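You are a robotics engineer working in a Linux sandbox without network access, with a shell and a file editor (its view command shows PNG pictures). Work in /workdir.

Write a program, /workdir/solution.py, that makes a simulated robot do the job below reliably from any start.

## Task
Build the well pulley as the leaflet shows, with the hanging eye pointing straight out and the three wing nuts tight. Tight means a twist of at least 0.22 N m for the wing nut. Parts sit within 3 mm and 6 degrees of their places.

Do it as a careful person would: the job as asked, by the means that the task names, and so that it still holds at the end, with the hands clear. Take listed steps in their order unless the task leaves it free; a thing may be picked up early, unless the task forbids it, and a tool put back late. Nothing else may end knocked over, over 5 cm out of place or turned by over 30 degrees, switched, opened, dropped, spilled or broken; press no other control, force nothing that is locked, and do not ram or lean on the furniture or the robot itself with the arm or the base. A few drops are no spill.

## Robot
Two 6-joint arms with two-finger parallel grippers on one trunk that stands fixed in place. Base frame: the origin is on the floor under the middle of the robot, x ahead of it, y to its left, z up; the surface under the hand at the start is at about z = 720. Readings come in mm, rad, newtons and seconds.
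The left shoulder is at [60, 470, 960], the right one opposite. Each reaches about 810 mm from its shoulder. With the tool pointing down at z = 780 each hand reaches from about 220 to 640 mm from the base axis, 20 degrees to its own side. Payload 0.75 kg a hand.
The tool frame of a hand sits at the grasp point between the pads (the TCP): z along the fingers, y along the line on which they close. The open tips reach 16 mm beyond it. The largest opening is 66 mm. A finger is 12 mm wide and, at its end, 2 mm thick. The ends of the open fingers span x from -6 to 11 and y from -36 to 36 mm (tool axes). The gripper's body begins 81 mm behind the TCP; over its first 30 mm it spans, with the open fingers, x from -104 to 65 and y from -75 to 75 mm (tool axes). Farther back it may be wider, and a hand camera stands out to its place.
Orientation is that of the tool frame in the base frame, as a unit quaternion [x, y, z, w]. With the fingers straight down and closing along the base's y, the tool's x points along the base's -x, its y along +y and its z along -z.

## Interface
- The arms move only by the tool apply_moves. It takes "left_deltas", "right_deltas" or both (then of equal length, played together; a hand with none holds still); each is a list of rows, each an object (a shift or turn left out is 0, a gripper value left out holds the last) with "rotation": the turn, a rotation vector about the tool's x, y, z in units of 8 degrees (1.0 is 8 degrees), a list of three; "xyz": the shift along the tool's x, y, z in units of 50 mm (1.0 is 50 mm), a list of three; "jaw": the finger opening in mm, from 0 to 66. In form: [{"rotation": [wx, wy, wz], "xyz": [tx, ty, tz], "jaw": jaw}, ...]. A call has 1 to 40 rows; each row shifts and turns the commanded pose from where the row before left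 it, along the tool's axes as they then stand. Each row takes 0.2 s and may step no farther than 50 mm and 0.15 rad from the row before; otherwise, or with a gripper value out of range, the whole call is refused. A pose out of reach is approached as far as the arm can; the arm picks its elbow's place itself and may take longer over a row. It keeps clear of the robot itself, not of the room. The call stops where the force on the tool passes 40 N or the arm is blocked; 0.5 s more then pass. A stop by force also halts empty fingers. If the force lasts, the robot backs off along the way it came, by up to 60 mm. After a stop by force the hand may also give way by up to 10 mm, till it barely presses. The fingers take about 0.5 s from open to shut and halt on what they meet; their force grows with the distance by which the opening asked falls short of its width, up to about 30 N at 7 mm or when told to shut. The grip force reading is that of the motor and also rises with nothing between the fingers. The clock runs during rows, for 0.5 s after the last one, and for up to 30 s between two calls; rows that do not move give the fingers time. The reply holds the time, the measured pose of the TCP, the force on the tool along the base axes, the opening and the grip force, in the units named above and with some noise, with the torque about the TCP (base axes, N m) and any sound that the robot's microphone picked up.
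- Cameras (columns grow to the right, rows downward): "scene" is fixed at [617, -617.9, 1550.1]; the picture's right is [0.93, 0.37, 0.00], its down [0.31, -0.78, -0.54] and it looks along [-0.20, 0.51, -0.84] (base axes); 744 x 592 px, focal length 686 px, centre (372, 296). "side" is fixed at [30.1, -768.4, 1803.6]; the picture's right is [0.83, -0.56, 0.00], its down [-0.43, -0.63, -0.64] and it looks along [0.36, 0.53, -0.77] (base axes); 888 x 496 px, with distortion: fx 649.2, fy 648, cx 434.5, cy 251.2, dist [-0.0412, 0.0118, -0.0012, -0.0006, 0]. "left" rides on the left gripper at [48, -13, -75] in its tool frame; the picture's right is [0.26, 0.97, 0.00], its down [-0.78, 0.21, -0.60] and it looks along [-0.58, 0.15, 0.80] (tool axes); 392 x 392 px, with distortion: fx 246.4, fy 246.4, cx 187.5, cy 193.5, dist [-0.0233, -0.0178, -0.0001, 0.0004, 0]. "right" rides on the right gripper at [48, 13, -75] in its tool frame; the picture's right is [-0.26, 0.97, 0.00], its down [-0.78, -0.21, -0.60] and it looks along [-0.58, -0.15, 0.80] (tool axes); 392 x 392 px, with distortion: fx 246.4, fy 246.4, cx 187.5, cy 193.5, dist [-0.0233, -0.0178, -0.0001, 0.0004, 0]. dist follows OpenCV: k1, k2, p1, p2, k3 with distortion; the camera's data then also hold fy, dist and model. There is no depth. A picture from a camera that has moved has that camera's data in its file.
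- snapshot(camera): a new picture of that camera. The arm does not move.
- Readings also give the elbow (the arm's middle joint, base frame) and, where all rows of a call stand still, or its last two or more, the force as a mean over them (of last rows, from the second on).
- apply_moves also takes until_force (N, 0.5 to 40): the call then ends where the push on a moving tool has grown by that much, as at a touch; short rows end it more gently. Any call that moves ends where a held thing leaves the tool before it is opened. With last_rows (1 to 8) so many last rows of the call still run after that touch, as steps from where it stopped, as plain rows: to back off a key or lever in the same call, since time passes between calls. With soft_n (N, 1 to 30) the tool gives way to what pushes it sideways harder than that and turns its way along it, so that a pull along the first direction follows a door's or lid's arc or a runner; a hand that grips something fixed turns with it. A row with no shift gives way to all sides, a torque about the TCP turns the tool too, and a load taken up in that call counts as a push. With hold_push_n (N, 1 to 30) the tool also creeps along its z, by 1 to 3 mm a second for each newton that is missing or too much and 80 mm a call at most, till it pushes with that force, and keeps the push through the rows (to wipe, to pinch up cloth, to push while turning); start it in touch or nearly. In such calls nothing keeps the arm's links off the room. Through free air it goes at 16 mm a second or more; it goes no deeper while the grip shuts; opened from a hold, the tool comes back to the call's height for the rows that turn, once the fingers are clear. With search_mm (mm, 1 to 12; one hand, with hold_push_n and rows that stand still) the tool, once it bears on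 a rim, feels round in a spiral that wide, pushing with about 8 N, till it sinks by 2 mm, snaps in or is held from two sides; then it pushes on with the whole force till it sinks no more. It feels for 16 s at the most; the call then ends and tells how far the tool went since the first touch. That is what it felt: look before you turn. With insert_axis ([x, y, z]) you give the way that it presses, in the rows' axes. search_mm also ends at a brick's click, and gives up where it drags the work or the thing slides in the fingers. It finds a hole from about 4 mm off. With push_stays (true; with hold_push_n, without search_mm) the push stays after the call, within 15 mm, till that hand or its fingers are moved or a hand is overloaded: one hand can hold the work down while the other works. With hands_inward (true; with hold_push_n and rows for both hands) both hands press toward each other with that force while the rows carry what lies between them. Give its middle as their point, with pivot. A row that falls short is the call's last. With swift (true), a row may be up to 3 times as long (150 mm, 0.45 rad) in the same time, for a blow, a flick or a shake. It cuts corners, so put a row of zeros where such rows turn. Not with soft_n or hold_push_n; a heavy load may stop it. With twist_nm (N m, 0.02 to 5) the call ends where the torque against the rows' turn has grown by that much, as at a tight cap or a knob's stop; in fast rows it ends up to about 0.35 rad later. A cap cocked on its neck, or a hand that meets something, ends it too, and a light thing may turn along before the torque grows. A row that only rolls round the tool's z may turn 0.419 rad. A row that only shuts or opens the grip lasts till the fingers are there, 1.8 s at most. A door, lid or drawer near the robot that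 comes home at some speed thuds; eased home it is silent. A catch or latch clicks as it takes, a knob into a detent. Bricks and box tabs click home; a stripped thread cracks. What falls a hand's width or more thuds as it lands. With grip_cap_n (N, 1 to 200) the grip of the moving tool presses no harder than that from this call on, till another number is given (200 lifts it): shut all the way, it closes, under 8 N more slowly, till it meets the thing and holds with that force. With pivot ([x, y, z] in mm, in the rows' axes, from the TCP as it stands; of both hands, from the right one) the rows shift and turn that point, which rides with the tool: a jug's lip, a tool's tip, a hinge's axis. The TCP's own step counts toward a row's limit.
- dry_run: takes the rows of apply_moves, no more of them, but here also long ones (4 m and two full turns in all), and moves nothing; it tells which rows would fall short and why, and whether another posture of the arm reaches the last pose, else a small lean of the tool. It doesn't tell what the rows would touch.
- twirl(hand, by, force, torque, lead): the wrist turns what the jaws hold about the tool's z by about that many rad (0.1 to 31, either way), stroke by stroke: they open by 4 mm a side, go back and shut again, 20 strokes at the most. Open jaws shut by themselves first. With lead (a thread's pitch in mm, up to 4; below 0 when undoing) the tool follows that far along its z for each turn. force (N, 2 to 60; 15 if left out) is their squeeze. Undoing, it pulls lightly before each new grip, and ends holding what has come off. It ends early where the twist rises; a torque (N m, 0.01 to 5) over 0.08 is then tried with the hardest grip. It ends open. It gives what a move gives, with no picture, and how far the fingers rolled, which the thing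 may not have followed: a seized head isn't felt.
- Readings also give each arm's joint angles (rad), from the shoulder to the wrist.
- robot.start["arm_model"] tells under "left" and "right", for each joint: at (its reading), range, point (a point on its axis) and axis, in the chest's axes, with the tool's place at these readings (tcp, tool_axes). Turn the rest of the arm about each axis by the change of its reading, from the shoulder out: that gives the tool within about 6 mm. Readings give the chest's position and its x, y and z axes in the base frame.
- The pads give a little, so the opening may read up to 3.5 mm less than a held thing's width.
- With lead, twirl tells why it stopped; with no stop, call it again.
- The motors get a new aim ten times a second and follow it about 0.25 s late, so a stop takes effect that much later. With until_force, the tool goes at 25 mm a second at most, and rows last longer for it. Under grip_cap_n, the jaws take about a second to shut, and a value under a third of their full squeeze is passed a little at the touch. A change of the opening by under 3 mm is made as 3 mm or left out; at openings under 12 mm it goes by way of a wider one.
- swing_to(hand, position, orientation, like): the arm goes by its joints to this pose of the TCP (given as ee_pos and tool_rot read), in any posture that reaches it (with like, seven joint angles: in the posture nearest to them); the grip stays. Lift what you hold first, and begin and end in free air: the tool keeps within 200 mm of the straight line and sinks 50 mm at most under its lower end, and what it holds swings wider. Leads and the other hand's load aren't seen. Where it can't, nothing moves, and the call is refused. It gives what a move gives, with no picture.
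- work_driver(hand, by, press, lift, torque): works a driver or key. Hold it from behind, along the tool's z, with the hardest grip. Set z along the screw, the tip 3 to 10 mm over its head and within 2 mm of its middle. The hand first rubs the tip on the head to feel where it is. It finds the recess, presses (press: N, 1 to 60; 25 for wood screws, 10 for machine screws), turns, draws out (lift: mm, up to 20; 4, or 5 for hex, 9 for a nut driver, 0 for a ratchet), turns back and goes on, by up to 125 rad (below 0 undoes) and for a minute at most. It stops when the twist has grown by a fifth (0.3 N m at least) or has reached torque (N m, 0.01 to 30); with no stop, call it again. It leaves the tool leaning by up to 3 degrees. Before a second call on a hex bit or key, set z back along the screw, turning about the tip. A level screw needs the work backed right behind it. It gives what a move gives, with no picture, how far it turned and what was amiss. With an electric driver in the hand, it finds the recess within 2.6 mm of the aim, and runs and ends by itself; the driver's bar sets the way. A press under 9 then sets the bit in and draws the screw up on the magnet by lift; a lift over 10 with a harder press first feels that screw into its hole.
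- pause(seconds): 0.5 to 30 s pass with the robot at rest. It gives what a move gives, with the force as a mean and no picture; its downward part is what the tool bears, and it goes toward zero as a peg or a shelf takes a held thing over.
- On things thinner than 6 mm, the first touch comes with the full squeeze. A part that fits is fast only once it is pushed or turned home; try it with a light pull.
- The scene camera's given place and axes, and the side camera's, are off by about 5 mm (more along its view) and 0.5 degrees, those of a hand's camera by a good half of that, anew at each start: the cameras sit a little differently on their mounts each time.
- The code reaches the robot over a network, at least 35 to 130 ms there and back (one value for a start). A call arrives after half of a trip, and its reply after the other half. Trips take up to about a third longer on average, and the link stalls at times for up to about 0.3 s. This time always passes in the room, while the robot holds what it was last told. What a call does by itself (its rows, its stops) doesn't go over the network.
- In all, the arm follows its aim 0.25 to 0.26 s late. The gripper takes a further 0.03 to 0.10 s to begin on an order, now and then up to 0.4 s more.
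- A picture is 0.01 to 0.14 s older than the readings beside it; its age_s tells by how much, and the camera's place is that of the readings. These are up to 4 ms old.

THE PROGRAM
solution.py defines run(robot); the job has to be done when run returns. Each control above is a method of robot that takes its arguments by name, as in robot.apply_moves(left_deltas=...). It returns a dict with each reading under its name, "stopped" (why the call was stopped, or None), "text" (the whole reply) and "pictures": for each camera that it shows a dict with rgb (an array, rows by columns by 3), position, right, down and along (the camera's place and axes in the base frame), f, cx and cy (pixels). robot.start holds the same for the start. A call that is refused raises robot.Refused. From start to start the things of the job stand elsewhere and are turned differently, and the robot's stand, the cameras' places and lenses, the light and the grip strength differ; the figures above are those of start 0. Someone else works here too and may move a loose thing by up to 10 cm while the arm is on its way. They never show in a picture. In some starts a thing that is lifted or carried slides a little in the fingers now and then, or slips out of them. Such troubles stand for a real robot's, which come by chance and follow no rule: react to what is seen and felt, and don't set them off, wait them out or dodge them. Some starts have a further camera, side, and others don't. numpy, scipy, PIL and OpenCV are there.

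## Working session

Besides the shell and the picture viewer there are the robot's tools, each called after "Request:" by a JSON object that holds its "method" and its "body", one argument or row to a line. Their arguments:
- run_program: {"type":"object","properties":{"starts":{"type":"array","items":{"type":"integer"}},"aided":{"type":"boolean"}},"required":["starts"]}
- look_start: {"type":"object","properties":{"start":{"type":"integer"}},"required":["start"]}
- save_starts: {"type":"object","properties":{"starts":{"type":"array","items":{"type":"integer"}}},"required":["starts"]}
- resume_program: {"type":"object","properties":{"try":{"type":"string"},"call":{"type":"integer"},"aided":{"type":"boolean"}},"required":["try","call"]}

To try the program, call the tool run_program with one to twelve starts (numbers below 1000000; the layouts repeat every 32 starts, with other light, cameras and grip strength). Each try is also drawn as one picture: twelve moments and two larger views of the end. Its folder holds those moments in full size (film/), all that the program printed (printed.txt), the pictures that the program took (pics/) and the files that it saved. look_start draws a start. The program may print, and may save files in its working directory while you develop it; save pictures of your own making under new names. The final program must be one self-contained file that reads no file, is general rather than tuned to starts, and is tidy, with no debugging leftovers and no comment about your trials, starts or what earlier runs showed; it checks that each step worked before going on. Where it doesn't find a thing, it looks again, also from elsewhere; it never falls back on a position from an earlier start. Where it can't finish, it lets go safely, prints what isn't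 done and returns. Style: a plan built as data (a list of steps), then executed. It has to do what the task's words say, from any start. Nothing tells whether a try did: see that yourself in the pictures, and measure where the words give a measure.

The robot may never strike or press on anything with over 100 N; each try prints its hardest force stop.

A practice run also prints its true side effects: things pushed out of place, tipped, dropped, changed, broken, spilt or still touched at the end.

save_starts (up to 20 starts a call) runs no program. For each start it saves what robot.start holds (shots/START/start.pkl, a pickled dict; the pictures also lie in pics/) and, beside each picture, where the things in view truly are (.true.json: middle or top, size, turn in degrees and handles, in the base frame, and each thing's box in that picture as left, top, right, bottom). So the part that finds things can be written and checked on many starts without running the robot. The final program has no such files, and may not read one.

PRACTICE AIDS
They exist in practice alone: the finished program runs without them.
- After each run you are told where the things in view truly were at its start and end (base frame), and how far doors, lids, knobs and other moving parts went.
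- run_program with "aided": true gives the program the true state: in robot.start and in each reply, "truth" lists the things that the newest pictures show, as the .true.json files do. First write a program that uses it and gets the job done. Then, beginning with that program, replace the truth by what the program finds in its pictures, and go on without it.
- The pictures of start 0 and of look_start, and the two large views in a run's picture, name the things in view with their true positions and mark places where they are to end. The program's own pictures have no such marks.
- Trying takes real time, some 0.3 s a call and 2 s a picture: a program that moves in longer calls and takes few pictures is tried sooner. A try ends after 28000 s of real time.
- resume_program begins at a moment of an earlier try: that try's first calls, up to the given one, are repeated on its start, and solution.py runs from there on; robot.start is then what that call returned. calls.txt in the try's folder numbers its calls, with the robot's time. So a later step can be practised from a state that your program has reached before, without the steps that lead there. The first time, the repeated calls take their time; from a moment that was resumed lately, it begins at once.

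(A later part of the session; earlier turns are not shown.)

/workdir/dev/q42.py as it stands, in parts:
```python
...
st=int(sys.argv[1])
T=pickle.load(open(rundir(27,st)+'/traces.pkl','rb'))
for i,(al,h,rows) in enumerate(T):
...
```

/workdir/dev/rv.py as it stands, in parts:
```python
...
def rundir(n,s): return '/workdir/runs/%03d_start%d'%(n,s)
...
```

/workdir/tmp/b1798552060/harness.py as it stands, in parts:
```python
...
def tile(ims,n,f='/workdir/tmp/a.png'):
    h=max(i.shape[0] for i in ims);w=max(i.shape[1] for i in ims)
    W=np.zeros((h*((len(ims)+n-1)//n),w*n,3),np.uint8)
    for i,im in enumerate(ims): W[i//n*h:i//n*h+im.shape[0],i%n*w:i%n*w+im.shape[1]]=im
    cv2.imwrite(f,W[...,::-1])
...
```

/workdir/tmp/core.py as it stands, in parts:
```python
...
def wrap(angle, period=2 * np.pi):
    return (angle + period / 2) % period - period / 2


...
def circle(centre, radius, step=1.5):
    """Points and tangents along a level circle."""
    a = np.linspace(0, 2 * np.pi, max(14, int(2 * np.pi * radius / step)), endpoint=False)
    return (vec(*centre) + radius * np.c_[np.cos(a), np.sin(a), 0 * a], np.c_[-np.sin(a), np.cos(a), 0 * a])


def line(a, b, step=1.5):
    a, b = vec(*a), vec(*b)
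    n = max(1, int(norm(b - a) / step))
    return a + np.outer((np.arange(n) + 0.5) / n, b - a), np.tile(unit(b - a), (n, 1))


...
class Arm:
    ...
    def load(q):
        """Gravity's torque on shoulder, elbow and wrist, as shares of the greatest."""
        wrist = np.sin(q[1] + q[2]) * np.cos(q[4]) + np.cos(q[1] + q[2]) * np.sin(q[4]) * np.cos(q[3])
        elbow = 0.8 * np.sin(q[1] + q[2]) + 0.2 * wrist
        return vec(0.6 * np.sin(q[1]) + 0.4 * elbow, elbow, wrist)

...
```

```bash
cd /workdir/dev; cat > q43.py <<'E'
from rv import *
for st in eval(sys.argv[1]):
  T=pickle.load(open(rundir(27,st)+'/traces.pkl','rb'));ims=[]
  for al in (75.,0,-75.):
    im=np.full((330,1300,3),255,np.uint8);last=None
    f=lambda a,t:(int(650+a*3.2),int(200-t*280))
    for t in np.arange(-.4,.71,.1): cv2.line(im,f(-200,t),f(200,t),(225,225,225) if abs(t)>.01 else (0,0,0));cv2.putText(im,'%.1f'%t,f(-200,t),0,.35,(0,0,0))
    for a in range(-200,201,20): cv2.line(im,f(a,-.4),f(a,.7),(225,225,225));cv2.putText(im,'%d'%a,f(a,-.42),0,.35,(0,0,0))
    k=0
    for a,h,rows in T:
        if a!=al or not rows: continue
        R=np.array(rows);n=np.unwrap(R[:,5],period=360)
        if last is None: n-=n[0]
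        else: n+=-n[0]+last+wrap((R[0,5]-lastraw)*DEG,2*np.pi)/DEG
        last=n[-1];lastraw=R[-1,5];c=[(255,0,0),(0,160,0),(0,0,255),(200,150,0),(200,0,200),(0,180,180),(0,0,0),(130,130,130)][k%8];k+=1
        pts=np.array([f(-x,(t+d)/2) for x,t,d in zip(n,R[:,2],R[:,3])]);cv2.polylines(im,[pts],False,c,1)
        for p in pts: cv2.circle(im,tuple(int(x) for x in p),2,c,-1)
        cv2.putText(im,'%d: base %.0f'%(k,R[-1,6]-R[0,6]),(40,12*k+10),0,.4,c)
    if k: ims.append(im)
  tile(ims,1,'/workdir/tmp/t%d.png'%st)
E
python3 q43.py "(133,138,153)"
```

```text
(no output)
```

View /workdir/tmp/t133.png

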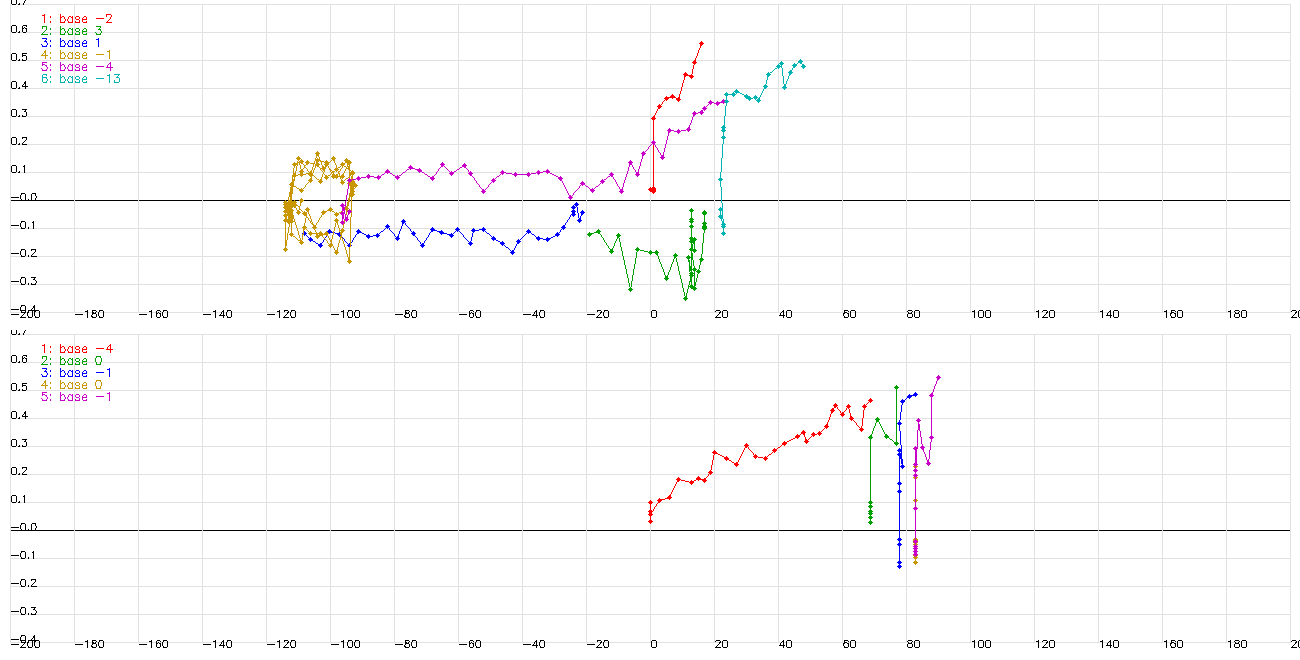

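View /workdir/tmp/t138.png

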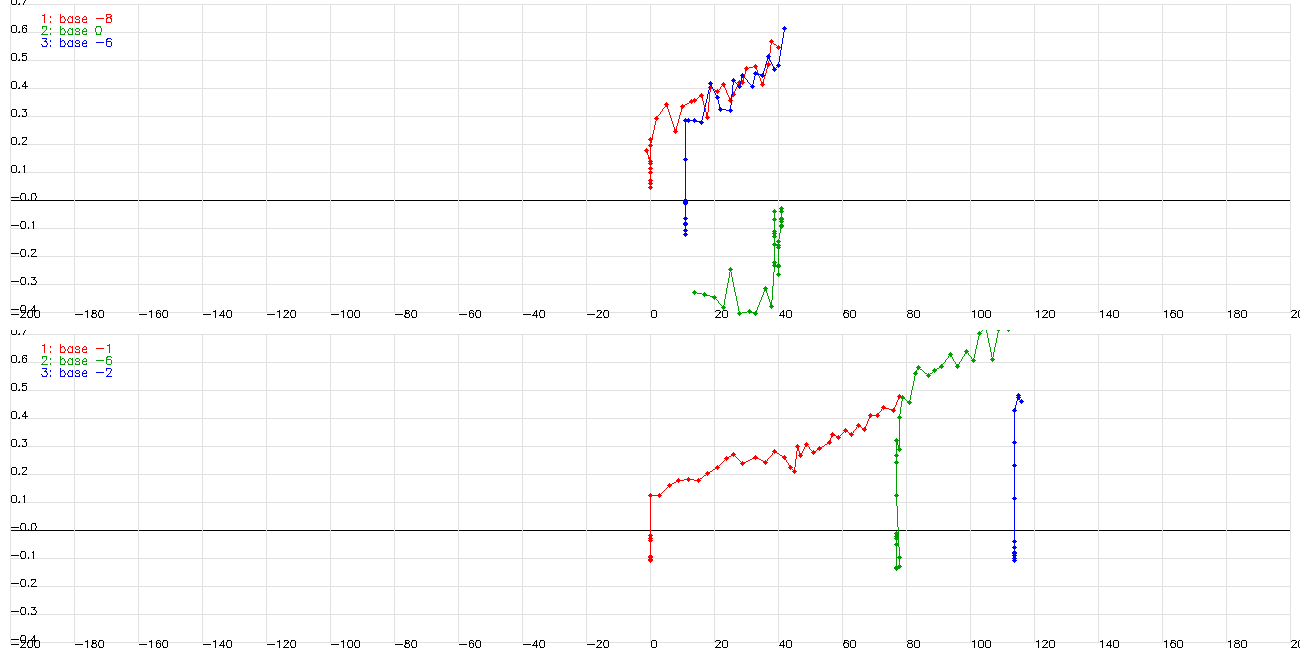

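View /workdir/tmp/t153.png

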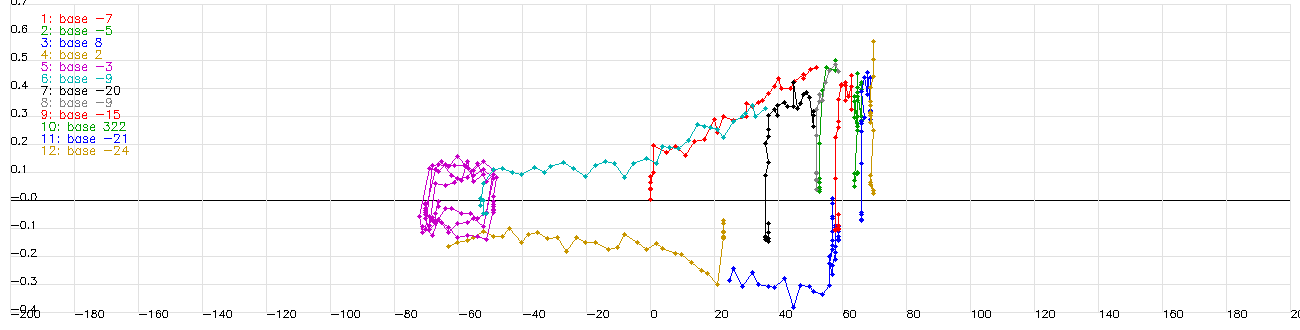

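```bash
cd /workdir; grep -v "lowered left -\?0\.[0-6]" runs/027_start174/log.txt | cut -c1-170 | sed -n 1,110p
```

```text
[0|0]  raster 0
[26|12]  look_over
[37|17]  look_over
[52|24]  inspect sleeve [ 538 -265  734] y89 t73 s0.82 TRUE[ 537 -264  733] y-104 t72
[52|24]    studded strap [447 -88 752] y-91 t0 s0.00 TRUE[446 -88 753] y-91 t0
[52|24]    drilled strap [431 294 738] y177 t2 s0.00 TRUE[430 295 739] y-4 t0
[52|24]    wheel [424 179 741] y86 t0 s0.00 TRUE[423 180 742] y-94 t0
[52|24]    eye [ 481 -368  746] y-90 t4 s0.00 TRUE[ 480 -369  745] y-90 t5
[52|24]    washer [ 411 -398  739] y3 t0 s0.00 TRUE[ 410 -398  739] y-90 t0
[52|24]    washer [ 411 -339  739] y-9 t0 s0.00 TRUE[ 410 -340  739] y-90 t0
[52|24]    bush [ 427 -253  742] y-1 t0 s0.00 TRUE[ 426 -253  742] y162 t0
[52|24]    sleeve [ 538 -265  734] y89 t73 s0.82 TRUE[ 537 -264  733] y-104 t72
[52|24]    nut [ 531 -374  727] y-85 t120 s0.61 TRUE[ 530 -374  726] y-88 t117
[52|24]    nut [ 332 -432  733] y57 t130 s0.00 TRUE[ 331 -431  733] y55 t133
[52|24]    nut [ 390 -291  737] y-180 t101 s0.00 TRUE[ 389 -290  736] y-179 t103
[52|24] Done: find the kit. t160 cpu39
[56|26]  inspect studded strap [447 -87 753] y-91 t0 s0.78 TRUE[446 -88 753] y-91 t0
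[56|26]  plan 351 0.1s right cost 0.00 w8 tilt 0 rise 0.0
[76|30]  took w7.6 studded strap [446 -89 760] y-91 t0 s0.93 TRUE[445 -89 761] y-91 t0
[91|31]  let go studded strap [392 -77 752] y-91 t1 s0.67 TRUE[391 -77 753] y-91 t0 F-4 handtilt 1
[97|33]  inspect studded strap [392 -78 752] y-91 t0 s0.73 TRUE[391 -77 753] y-91 t0
[97|33] Done: lay the studded strap on the mat. t224 cpu41
[102|35]  inspect washer [ 411 -399  739] y1 t0 s0.81 TRUE[ 410 -398  739] y-90 t0
[102|35]  plan 24 1.2s right cost 0.23 w28 tilt 0 rise 0.0
[117|39]  took w26.9 washer [ 411 -397  784] y-89 t1 s0.71 TRUE[ 410 -397  784] y-90 t0
[134|42]   hold moved 1.8 mm 12 deg s0.96 w26.9
[134|42]  let go washer [393 -78 774] y-63 t12 s0.96 TRUE[392 -77 775] y-63 t1 F2 handtilt 1
[137|43]  measure True [0.2 0.1 4. ] y28 t0.0 s0.55 TRUE[391 -77 731] y-63 t0
[137|43] Done: put a washer on the middle stud. t285 cpu46
[141|45]  inspect bush [ 427 -254  742] y0 t0 s0.66 TRUE[ 426 -253  742] y162 t0
[141|45]  plan 24 4.8s right cost 0.50 w16 tilt 0 rise 0.0
[160|49]  took w14.6 bush [ 429 -253  785] y-150 t2 s0.95 TRUE[ 429 -252  786] y163 t1
[176|51]   lowered left 3.5 F10 [-1.4  0.1 52.5] y90 t0.3 s0.92
[177|52]   hold moved 1.8 mm 1 deg s0.86 w14.6
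[196|52]  let go bush [393 -78 747] y-2 t2 s0.86 TRUE[392 -78 750] y-48 t1 F2 handtilt 2
[199|53]  measure True [-0.1  0.1  8. ] y90 t0.1 s0.86 TRUE[392 -78 746] y-48 t0
[199|53] Done: put the bush on the middle stud. t372 cpu54
[204|55]  inspect wheel [422 180 743] y87 t1 s0.74 TRUE[423 180 742] y-94 t0
[204|55]  plan 24 0.1s left cost 0.46 w30 tilt 17 rise 0.0
[223|59]  took w28.6 wheel [422 183 784] y177 t1 s0.78 TRUE[422 183 782] y-93 t1
[241|61]   lowered left -2.8 F-4 [ 0.7  0.4 46.2] y-75 t0.3 s0.84
[246|62]   lowered left -0.7 F0 [ 0.6  0.3 39.3] y-75 t0.6 s0.82
[265|64]  let go wheel [393 -79 746] y-166 t0 s0.83 TRUE[393 -79 746] y-77 t1 F3 handtilt 17
[268|65]  measure True [0.4 0.5 8. ] y-75 t0.6 s0.79 TRUE[393 -79 746] y-77 t0
[268|65] Done: put the wheel on the bush. t466 cpu58
[274|67]  inspect washer [ 412 -340  739] y-7 t0 s0.69 TRUE[ 410 -340  739] y-90 t0
[274|67]  plan 24 0.6s right cost 0.16 w28 tilt 0 rise 0.0
[288|71]   hold moved 1.8 mm 14 deg s0.79 w26.6
[288|71]  took w26.6 washer [ 411 -340  783] y-83 t15 s0.79 TRUE[ 410 -339  785] y-90 t0
[297|73]   lowered left -0.9 F3 [ 0.8  0.3 48.1] y150 t0.1 s0.70
[301|74]  let go washer [392 -80 764] y59 t0 s0.84 TRUE[393 -79 766] y52 t14 F4 handtilt 13
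[304|75]  measure True [ 0.5  0.3 35. ] y150 t0.1 s0.75 TRUE[393 -79 762] y52 t0
[304|75] Done: put the second washer on the middle stud. t529 cpu62
[309|77]  inspect sleeve [ 538 -265  733] y91 t72 s0.78 TRUE[ 537 -264  733] y-104 t72
[309|77]  plan 24 0.1s None
[309|77]  rearrange True
[309|77]  plan 2952 0.4s right cost 5.77 w16 tilt 44 rise 0.0
[309|77]  plan 984 0.2s right cost 4.46 w16 tilt 12 rise 0.0
[328|81]  took w14.6 sleeve [ 537 -265  775] y91 t72 s0.70 TRUE[ 536 -265  776] y-103 t73
[331|82]   hold moved 0.7 mm 7 deg s0.74 w14.6
[338|82]   lowered left 3.0 F8
[339|82]  let go sleeve [ 487 -174  734] y-135 t90 s0.74 TRUE[ 486 -173  734] y50 t94 F-2 handtilt 12
[351|87]  inspect sleeve None
[351|87]  look_over
[365|94]  inspect sleeve [ 385 -148  746] y91 t85 s0.71 TRUE[ 487 -174  733] y46 t90
[365|94]  plan 24 0.1s None
[365|94]  rearrange True
[365|94]  plan 2952 0.5s None
[365|94]  plan 984 0.3s right cost 5.34 w35 tilt 12 rise 0.0
[369|96]   refit sleeve s0.44
[380|97] TROUBLE  the fingers shut to 7.6 mm on the sleeve t684 cpu76
[380|97]  recover
[395|104]  inspect sleeve None
[395|104]  look_over
[415|114]  inspect sleeve None
[429|119]  inspect sleeve None
[442|124]  inspect sleeve None
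[442|124]  raster 1
[477|141]  inspect sleeve None
[489|146]  inspect sleeve None
[500|151]  inspect sleeve None
[500|151]  raster 2
[537|168]  inspect sleeve None
[548|173]  inspect sleeve None
[562|178]  inspect sleeve None
[562|178] TROUBLE  the sleeve is nowhere to be seen t1230 cpu135
[562|178]  recover
[568|180]  look_over
[589|190]  inspect sleeve None
[602|195]  inspect sleeve None
[613|200]  inspect sleeve None
[624|205]  inspect sleeve None
[624|205]  raster 1
[650|217]  inspect sleeve None
[661|222]  inspect sleeve None
[676|227]  inspect sleeve None
[676|227]  raster 2
[712|244]  inspect sleeve None
[725|249]  inspect sleeve None
[739|254]  inspect sleeve None
[739|254] TROUBLE  the sleeve is nowhere to be seen t1770 cpu194
[739|254]  recover
[744|256]  look_over
[764|266]  inspect sleeve None
[775|271]  inspect sleeve None
[786|276]  inspect sleeve None
[786|276]  raster 1
[823|293]  inspect sleeve None
[834|298]  inspect sleeve None
[845|303]  inspect sleeve None
```

```bash
cd /workdir; cat src/p2_arm.py src/p4_motion.py
```

```text
# ------------------------------------------------------------------------------------------------------ the arms

DOWN = np.diag([-1.0, 1.0, -1.0])


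def hand_axes(yaw, tilt=0.0, lean=0.0):
    """Fingers down with the camera looking along yaw; tilt lifts the tips that way, lean lifts them to the left."""
    return rot(Z * yaw) @ rot(-Y * tilt) @ rot(X * lean) @ DOWN


def finger_solids(side):
    """One finger of the shut gripper in tool axes."""
    blade = [(-1.5, 0, 16), (8, 0, 16), (-1.5, 2, 16), (8, 2, 16), (-17, 0, -52), (22, 0, -52),
             (-17, 22, -52), (22, 22, -52)]
    root = box((42, 34, 38), (3, 17, -62))
    return [np.array(blade, float) * (1, side, 1), root * (1, side, 1)]


FINGERS = {side: Shape(finger_solids(side)) for side in (-1, 1)}
BODY = Shape([box((56, 150, 32), (0, 0, -96)), box((50, 70, 45), (40, 0, -103)), box((90, 56, 55), (-60, 0, -122)),
              rod((0, 0, -110), (0, 0, -235), 42)], step=8)


class Arm:
    """The geometry of one arm. Joints: waist, shoulder, elbow, forearm roll, wrist pitch, wrist roll."""

    LOW = vec(-2.6, -0.9, 0.26, -2.9, 0.25, -2.98)
    HIGH = vec(2.6, 1.39, 2.7, 2.9, 2.12, 2.98)
    # How far each error of the arm is expected to lie from zero.
    SPREAD = np.r_[vec(1.5, 0.6, 0.7, 3.8, 1.8, 3.0) * DEG,      # joint offsets
                   vec(0.3, 0.3, 0.3) * DEG,                      # sag of shoulder, elbow and wrist
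                   5.0, 2.0, 1.0, vec(0.15, 0.15) * DEG,          # place and lean of the base
                   1.0, 1.0,                                      # lengths of the links
                   vec(0.4, 0.4, 0.4), vec(0.1, 0.1, 0.1) * DEG,  # what is left, which changes as the arm moves
                   vec(2, 2, 2), vec(0.3, 0.3, 0.3) * DEG]        # the camera on its mount
    REST, MOUNT = slice(16, 22), slice(22, 28)

    def __init__(self, start, name):
        model = start["arm_model"][name]
        points = np.array(model["point"])
        self.name = name
        self.shoulder = vec(*start["chest position"]) + points[1] @ np.array(start["chest axes"])
        self.upper, self.fore = norm(points[3] - points[1]), norm(points[5] - points[3])
        self.palm = norm(model["tcp"] - points[5])
        self.mount = self.read(start).inv() @ camera_pose(start["pictures"][name])
        self.errors = np.zeros(len(self.SPREAD))

    def read(self, reply):
        return Pose(vec(*reply[f"{self.name}_ee_pos"]), quaternion_matrix(reply[f"{self.name}_tool_rot"]))

    def chain(self, q):
        """The tool's pose, and a point on and the direction of each joint's axis."""
        waist = rot(Z * q[0])
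        upper, fore = waist @ rot(Y * q[1]), waist @ rot(Y * (q[1] + q[2]))
        pitched = fore @ rot(Z * q[3]) @ rot(Y * q[4])
        elbow = self.shoulder + self.upper * upper[:, 2]
        wrist = elbow + self.fore * fore[:, 2]
        tool = Pose(wrist + self.palm * pitched[:, 2], pitched @ rot(Z * q[5]))
        return (tool, np.array([self.shoulder, self.shoulder, elbow, wrist, wrist, wrist]),
                np.array([Z, waist[:, 1], waist[:, 1], fore[:, 2], pitched[:, 1], pitched[:, 2]]))

    def forward(self, q):
        return self.chain(q)[0]

    def inverse(self, tool):
        """The joints that the readings would show at this pose; out of reach, the elbow comes out straight."""
        x, y, z = np.moveaxis(tool.p - self.palm * tool.axis - self.shoulder, -1, 0)
        cosine = (x * x + y * y + z * z - self.upper ** 2 - self.fore ** 2) / (2 * self.upper * self.fore)
        waist, elbow = np.arctan2(y, x), np.arccos(np.clip(cosine, -1, 1))
        shoulder = (np.arctan2(np.hypot(x, y), z)
                    - np.arctan2(self.fore * np.sin(elbow), self.upper + self.fore * np.cos(elbow)))
        side = np.stack([-np.sin(waist), np.cos(waist), 0 * x], -1)
        fore = np.sin(shoulder + elbow)[..., None] * cross(side, Z) + np.cos(shoulder + elbow)[..., None] * Z
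        W = np.stack([cross(side, fore), side, fore], -2) @ tool.R
        return np.stack([waist, shoulder, elbow, np.arctan2(W[..., 1, 2], W[..., 0, 2]),
                         np.arccos(np.clip(W[..., 2, 2], -1, 1)), np.arctan2(W[..., 2, 1], -W[..., 2, 0])], -1)

    @staticmethod
    def load(q):
        """Gravity's torque on shoulder, elbow and wrist, as shares of the greatest."""
        wrist = np.sin(q[1] + q[2]) * np.cos(q[4]) + np.cos(q[1] + q[2]) * np.sin(q[4]) * np.cos(q[3])
        elbow = 0.8 * np.sin(q[1] + q[2]) + 0.2 * wrist
        return vec(0.6 * np.sin(q[1]) + 0.4 * elbow, elbow, wrist)

    def offsets(self, q):
        offsets = self.errors[:6].copy()
        offsets[[1, 2, 4]] += self.errors[6:9] * self.load(q)
        return offsets

    def true(self, q, twists=False):
        """Where the tool truly is at these readings; with twists, also how that changes with each error."""
        tool, points, axes = self.chain(q + self.offsets(q))
        joints = np.vstack([cross(axes, tool.p - points).T, axes.T])
        small = np.zeros((6, 13))
        small[:3, :3] = np.eye(3)
        small[:, 3:5] = np.vstack([-skew(tool.p - self.shoulder), np.eye(3)])[:, :2]
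        small[:3, 5], small[:3, 6] = unit(points[2] - points[1]), axes[3]
        small[:, 7:] = np.eye(6)
        tool = tool.nudged(small @ self.errors[9:22])
        return (tool, np.hstack([joints, joints[:, [1, 2, 4]] * self.load(q), small])) if twists else tool

    def true_mount(self):
        return self.mount.nudged(self.errors[self.MOUNT])

    def solve(self, tool):
        """The readings at which the tool truly has this pose."""
        aim = tool
        for _ in range(3):
            q = self.inverse(aim)
            q = q - self.offsets(q)
            aim = tool @ self.true(q).inv() @ aim if q[2] > 0.1 else aim
        return q

    def reaches(self, q):
        return bool(np.all(q >= self.LOW) and np.all(q <= self.HIGH))

    def strain(self, tools):
        """How awkward each pose of a stack is for the arm; infinite where it has no room left to correct itself."""
        q = self.inverse(tools) - self.errors[:6]
        spare = np.minimum((q - self.LOW) / vec(0.05, 0.05, 0.13, 0.3, 0.07, 0.12),
                           (self.HIGH - q) / vec(0.05, 0.03, 0.1, 0.3, 0.1, 0.12)).min(-1)
        over = np.maximum(0, np.stack([1.5 * (0.7 - q[..., 2]), 2.5 * (0.55 - q[..., 4]), 2 * (q[..., 4] - 1.8),
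                                       0.6 * (np.abs(q[..., 3]) - 1.3), 0.3 * (np.abs(q[..., 5]) - 1.6), 12 * (1 - spare)]))
        tilts = np.arccos(np.clip(-tools.axis[..., 2], -1, 1))
        return np.where(spare > 0.25, (tilts / (45 * DEG)) ** 2 + over.sum(0), np.inf)


# -------------------------------------------------------------------------------------------------------- motion

class Trouble(Exception):
    """A step went wrong; the message says what was seen or felt."""


class Hand(Arm):
    """An arm with its command. Friction leaves each joint short of its aim, so the aim is made to lead it."""

    FRICTION = vec(0.14, 1.1, 0.45, 0.2, 0.2, 0.2) * DEG
    SCATTER = vec(0.03, 0.12, 0.08, 0.08, 0.06, 0.1) * DEG
    STIFFNESS = vec(170, 480, 420, 70, 100, 11.5)     # N m for each rad that a joint is short of its aim
    LEAST_STEP = vec(0.012, 0.05, 0.05, 0.04, 0.035, 0.1) * DEG

    def __init__(self, start, name):
        super().__init__(start, name)
        self.q = self.inverse(self.read(start))
        self.aim = self.q.copy()
        self.way = np.zeros(6)                              # the direction in which each joint was last sent
        self.drag = np.c_[np.zeros(6), self.FRICTION]       # for each joint: the lead's middle and its half width
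        self.drag_cov = np.array([np.diag([(0.3 * DEG + 0.2 * f) ** 2, (0.2 * f) ** 2]) for f in self.FRICTION])
        self.width = self.gripped = start[f"{name}_grip_width"]
        self.sent, self.travel = np.zeros(6, bool), 0.0     # the joints that the last move sent, and its length
        self.grip_force = start[f"{name}_finger_force"]
        self.force = vec(*start[f"{name}_ft_force"])
        self.torque = vec(*start[f"{name}_wrist_torque"])

    @property
    def tool(self):
        return self.true(self.q)

    def lead(self, q, way):
        return self.drag[:, 0] + self.drag[:, 1] * way + vec(0, -0.8 * DEG * self.load(q)[0], 0, 0, 0, 0)

    def learn(self, sent, travel):
        """Learns the leads from where the joints that were sent have come to rest in free air."""
        misses = self.aim - self.q - self.lead(self.q, self.way)
        for j in np.flatnonzero(sent):
            cov, row = self.drag_cov[j], vec(1, self.way[j])
            cov[0, 0] += self.SCATTER[j] ** 2 * (0.7 + travel / 20)
            gain = cov @ row / (row @ cov @ row + self.SCATTER[j] ** 2)
            self.drag[j] += gain * np.clip(misses[j], -1.5 * DEG, 1.5 * DEG)
            cov -= np.outer(gain, row @ cov)
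        self.drag[:, 1] = np.clip(self.drag[:, 1], 0.4 * self.FRICTION, 2 * self.FRICTION)

    def aims_for(self, path):
        """The aims that make the joints follow a path, and which joints it moves."""
        aims, aim, here, sent = [], self.aim, self.q.copy(), np.zeros(6, bool)
        for q in path:
            moves = np.abs(q - here) > self.LEAST_STEP
            self.way[moves] = np.sign(q - here)[moves]
            here[moves] = q[moves]
            aim = np.where(moves, np.clip(q + self.lead(q, self.way), self.LOW - 0.04, self.HIGH + 0.025), aim)
            aims.append(aim)
            sent |= moves
        return aims, sent

    def rows_for(self, aims):
        """The rows that take the command through these aims; a step that is too long for a row is halved."""
        rows, aims = [], list(aims)
        while aims:
            change, step = np.abs(aims[0] - self.aim), self.forward(self.aim).inv() @ self.forward(aims[0])
            if change.max() > 0.41 or norm(step.p) > 46 or (change[:5].max() > 1e-9 and norm(rotvec(step.R)) > 0.145):
                aims.insert(0, (self.aim + aims[0]) / 2)
            else:
                rows.append({"xyz": (step.p / 50).round(6).tolist(), "rotation": (rotvec(step.R) / (8 * DEG)).round(6).tolist()})
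                self.aim = aims.pop(0)
        return rows

    def strained(self, goal, point, harder):
        """The aim that adds a step toward a pose to what the arm strives for, and presses a point down so many N harder."""
        tool, points, axes = self.chain(self.q)
        step = self.solve(goal) - self.solve(self.tool) - harder * cross(axes, tool.out(point) - points)[:, 2] / 1000 / self.STIFFNESS
        before, self.way = self.way, np.where(np.abs(step) > self.LEAST_STEP, np.sign(step), self.way)
        return np.clip(self.aim + step + self.drag[:, 1] * (self.way - before), self.LOW - 0.04, self.HIGH + 0.025)

    def restart(self):
        """After a call that ended early, the command lies where the tool is."""
        self.aim, self.way = self.q.copy(), np.zeros(6)
        self.unsettle()

    def unsettle(self):
        """Has the leads learnt anew, as when the load has changed."""
        self.drag_cov[:, 0, 0] += (0.5 * self.FRICTION) ** 2

    def correction(self, goal, point, slack):
        """Joints that bring a point of the tool to its place at goal, sparing the stiff joints where they can.

        Slack is the error that matters little: sideways, in height and in angle. The place goes before the angle.
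        """
        tool, twists = self.true(self.q, twists=True)
        jacobian = twists[:, :6].copy()
        jacobian[:3] -= skew(tool.R @ point) @ jacobian[3:]
        weights = 1 / np.repeat(slack, (2, 1, 3))
        turn = rotvec(goal.R @ tool.R.T)
        error = np.r_[goal.out(point) - tool.out(point), unit(turn) * min(norm(turn), 4 * DEG)] * weights
        jacobian *= weights[:, None]
        used = np.ones(6, bool)
        for _ in range(6):
            step = np.zeros(6)
            a = jacobian[:, used]
            step[used] = np.linalg.solve(a.T @ a + np.diag((6 * self.FRICTION[used] / DEG) ** 2), a.T @ error)
            least = self.LEAST_STEP * np.where(step * self.way < 0, vec(1.5, 3, 3, 1.5, 1.5, 2), 1.01)
            barred = np.where(step > 0, self.q + step > self.HIGH, self.q + step < self.LOW)
            short = np.where(used, np.abs(step) / least * ~barred, np.inf)
            if short.min() >= 1:
                break
            used[short.argmin()] = False
        return self.q + step * used


class Rig:
    """The robot with its two hands and what is known of the room."""

    def __init__(self, robot, kinds):
        self.robot = robot
        self.hands = {name: Hand(robot.start, name) for name in ("left", "right")}
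        self.left, self.right = self.hands.values()
        self.tracker = Tracker(self.hands, kinds)
        self.reply = robot.start

    def joints(self):
        return {name: hand.q for name, hand in self.hands.items()}

    def where(self, thing):
        return self.tracker.pose_of(thing, self.joints())

    def _note_joints(self, hand, q):
        before, after = hand.forward(hand.q), hand.forward(q)
        hand.q = q
        travel = norm(after.p - before.p) + 100 * norm(rotvec(after.R @ before.R.T))
        self.tracker.arm_moved(hand.name, travel)
        return travel

    def note(self, reply):
        self.reply = reply
        for name, hand in self.hands.items():
            hand.width, hand.grip_force = reply[f"{name}_grip_width"], reply[f"{name}_finger_force"]
            hand.force, hand.torque = vec(*reply[f"{name}_ft_force"]), vec(*reply[f"{name}_wrist_torque"])
            hand.travel = self._note_joints(hand, hand.inverse(hand.read(reply)))

    def send(self, hand, rows, **options):
        for first in range(0, len(rows), 40):
            try:
                self.note(self.robot.apply_moves(**{f"{hand.name}_deltas": rows[first:first + 40]}, **options))
                why = self.reply["stopped"] or next((why for key, why in self.reply.items() if "out of reach" in key), None)
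            except self.robot.Refused as refusal:
                why = refusal
            if why:
                hand.restart()
                # A stop sets the command to the measured pose; else a swing to that pose does.
                if why is not self.reply["stopped"]:
                    with suppress(self.robot.Refused):
                        self.robot.swing_to(hand=hand.name, position=self.reply[f"{hand.name}_ee_pos"],
                                            orientation=self.reply[f"{hand.name}_tool_rot"])
                raise Trouble(f"the {hand.name} hand did not get there: {why}")

    def follow(self, hand, path, jaw=None, rest=1, free=True):
        """Takes the joints along a path, a row for each of its points. In free air the leads are learnt."""
        aims, hand.sent = hand.aims_for(path)
        rows = hand.rows_for(aims) + [{} for _ in range(rest)]
        if jaw is not None:
            rows[0]["jaw"] = float(jaw)
        self.send(hand, rows)
        if free:
            hand.learn(hand.sent, hand.travel)

    def straight(self, hand, goal, pace=20.0, **options):
        """Takes the tool in a straight line to a true pose, at about pace mm a row."""
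        start = hand.tool
        length = norm(goal.p - start.p) + 200 * norm(rotvec(goal.R @ start.R.T))
        self.follow(hand, [hand.solve(start.toward(goal, share)) for share in eased(length / pace)], **options)

    def settle(self, hand, goal, point=Z * 14, within=(0.4, 1.0), tries=8, free=True):
        """Corrects the tool till a point of it is within so many mm of its place, sideways and in height."""
        for attempt in range(tries + 1):
            miss = hand.tool.out(point) - goal.out(point)
            turned = norm(rotvec(goal.R @ hand.tool.R.T))
            if norm(miss[:2]) < within[0] and abs(miss[2]) < within[1] and turned < 2 * DEG:
                return True
            if attempt < tries:
                self.follow(hand, [hand.correction(goal, point, (within[0] / 2, within[1], 0.8 * DEG))], free=free)
        return False

    def relax(self, hand, back=0.7):
        """Takes the push out of an arm where it stands, and pulls back by a share of what its friction holds."""
        hand.way *= -back
        self.send(hand, hand.rows_for([hand.q + hand.lead(hand.q, hand.way)]))

    def set_jaw(self, hand, width, **options):
        self.send(hand, [{"jaw": float(width)}, {}], **options)

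    def view(self, hand):
        picture = self.robot.snapshot(camera=hand.name)["pictures"][hand.name]
        self._note_joints(hand, hand.inverse(camera_pose(picture) @ hand.mount.inv()))
        view = View(hand.name, picture, self.joints(), {name: each.width for name, each in self.hands.items()})
        self.tracker.mask_fingers(view)
        return view

    def look(self, hand, things=None):
        view = self.view(hand)
        self.tracker.update([view], things)
        return view


def eased(steps):
    """Shares of a way, from the first step to 1, with shorter steps at both ends."""
    if steps < 2.5:
        return np.linspace(0, 1, int(steps) + 2)[1:]
    t = np.linspace(0, 1, int(steps * 1.3) + 3)[1:]
    return 0.4 * t + 0.6 * t * t * (3 - 2 * t)
```

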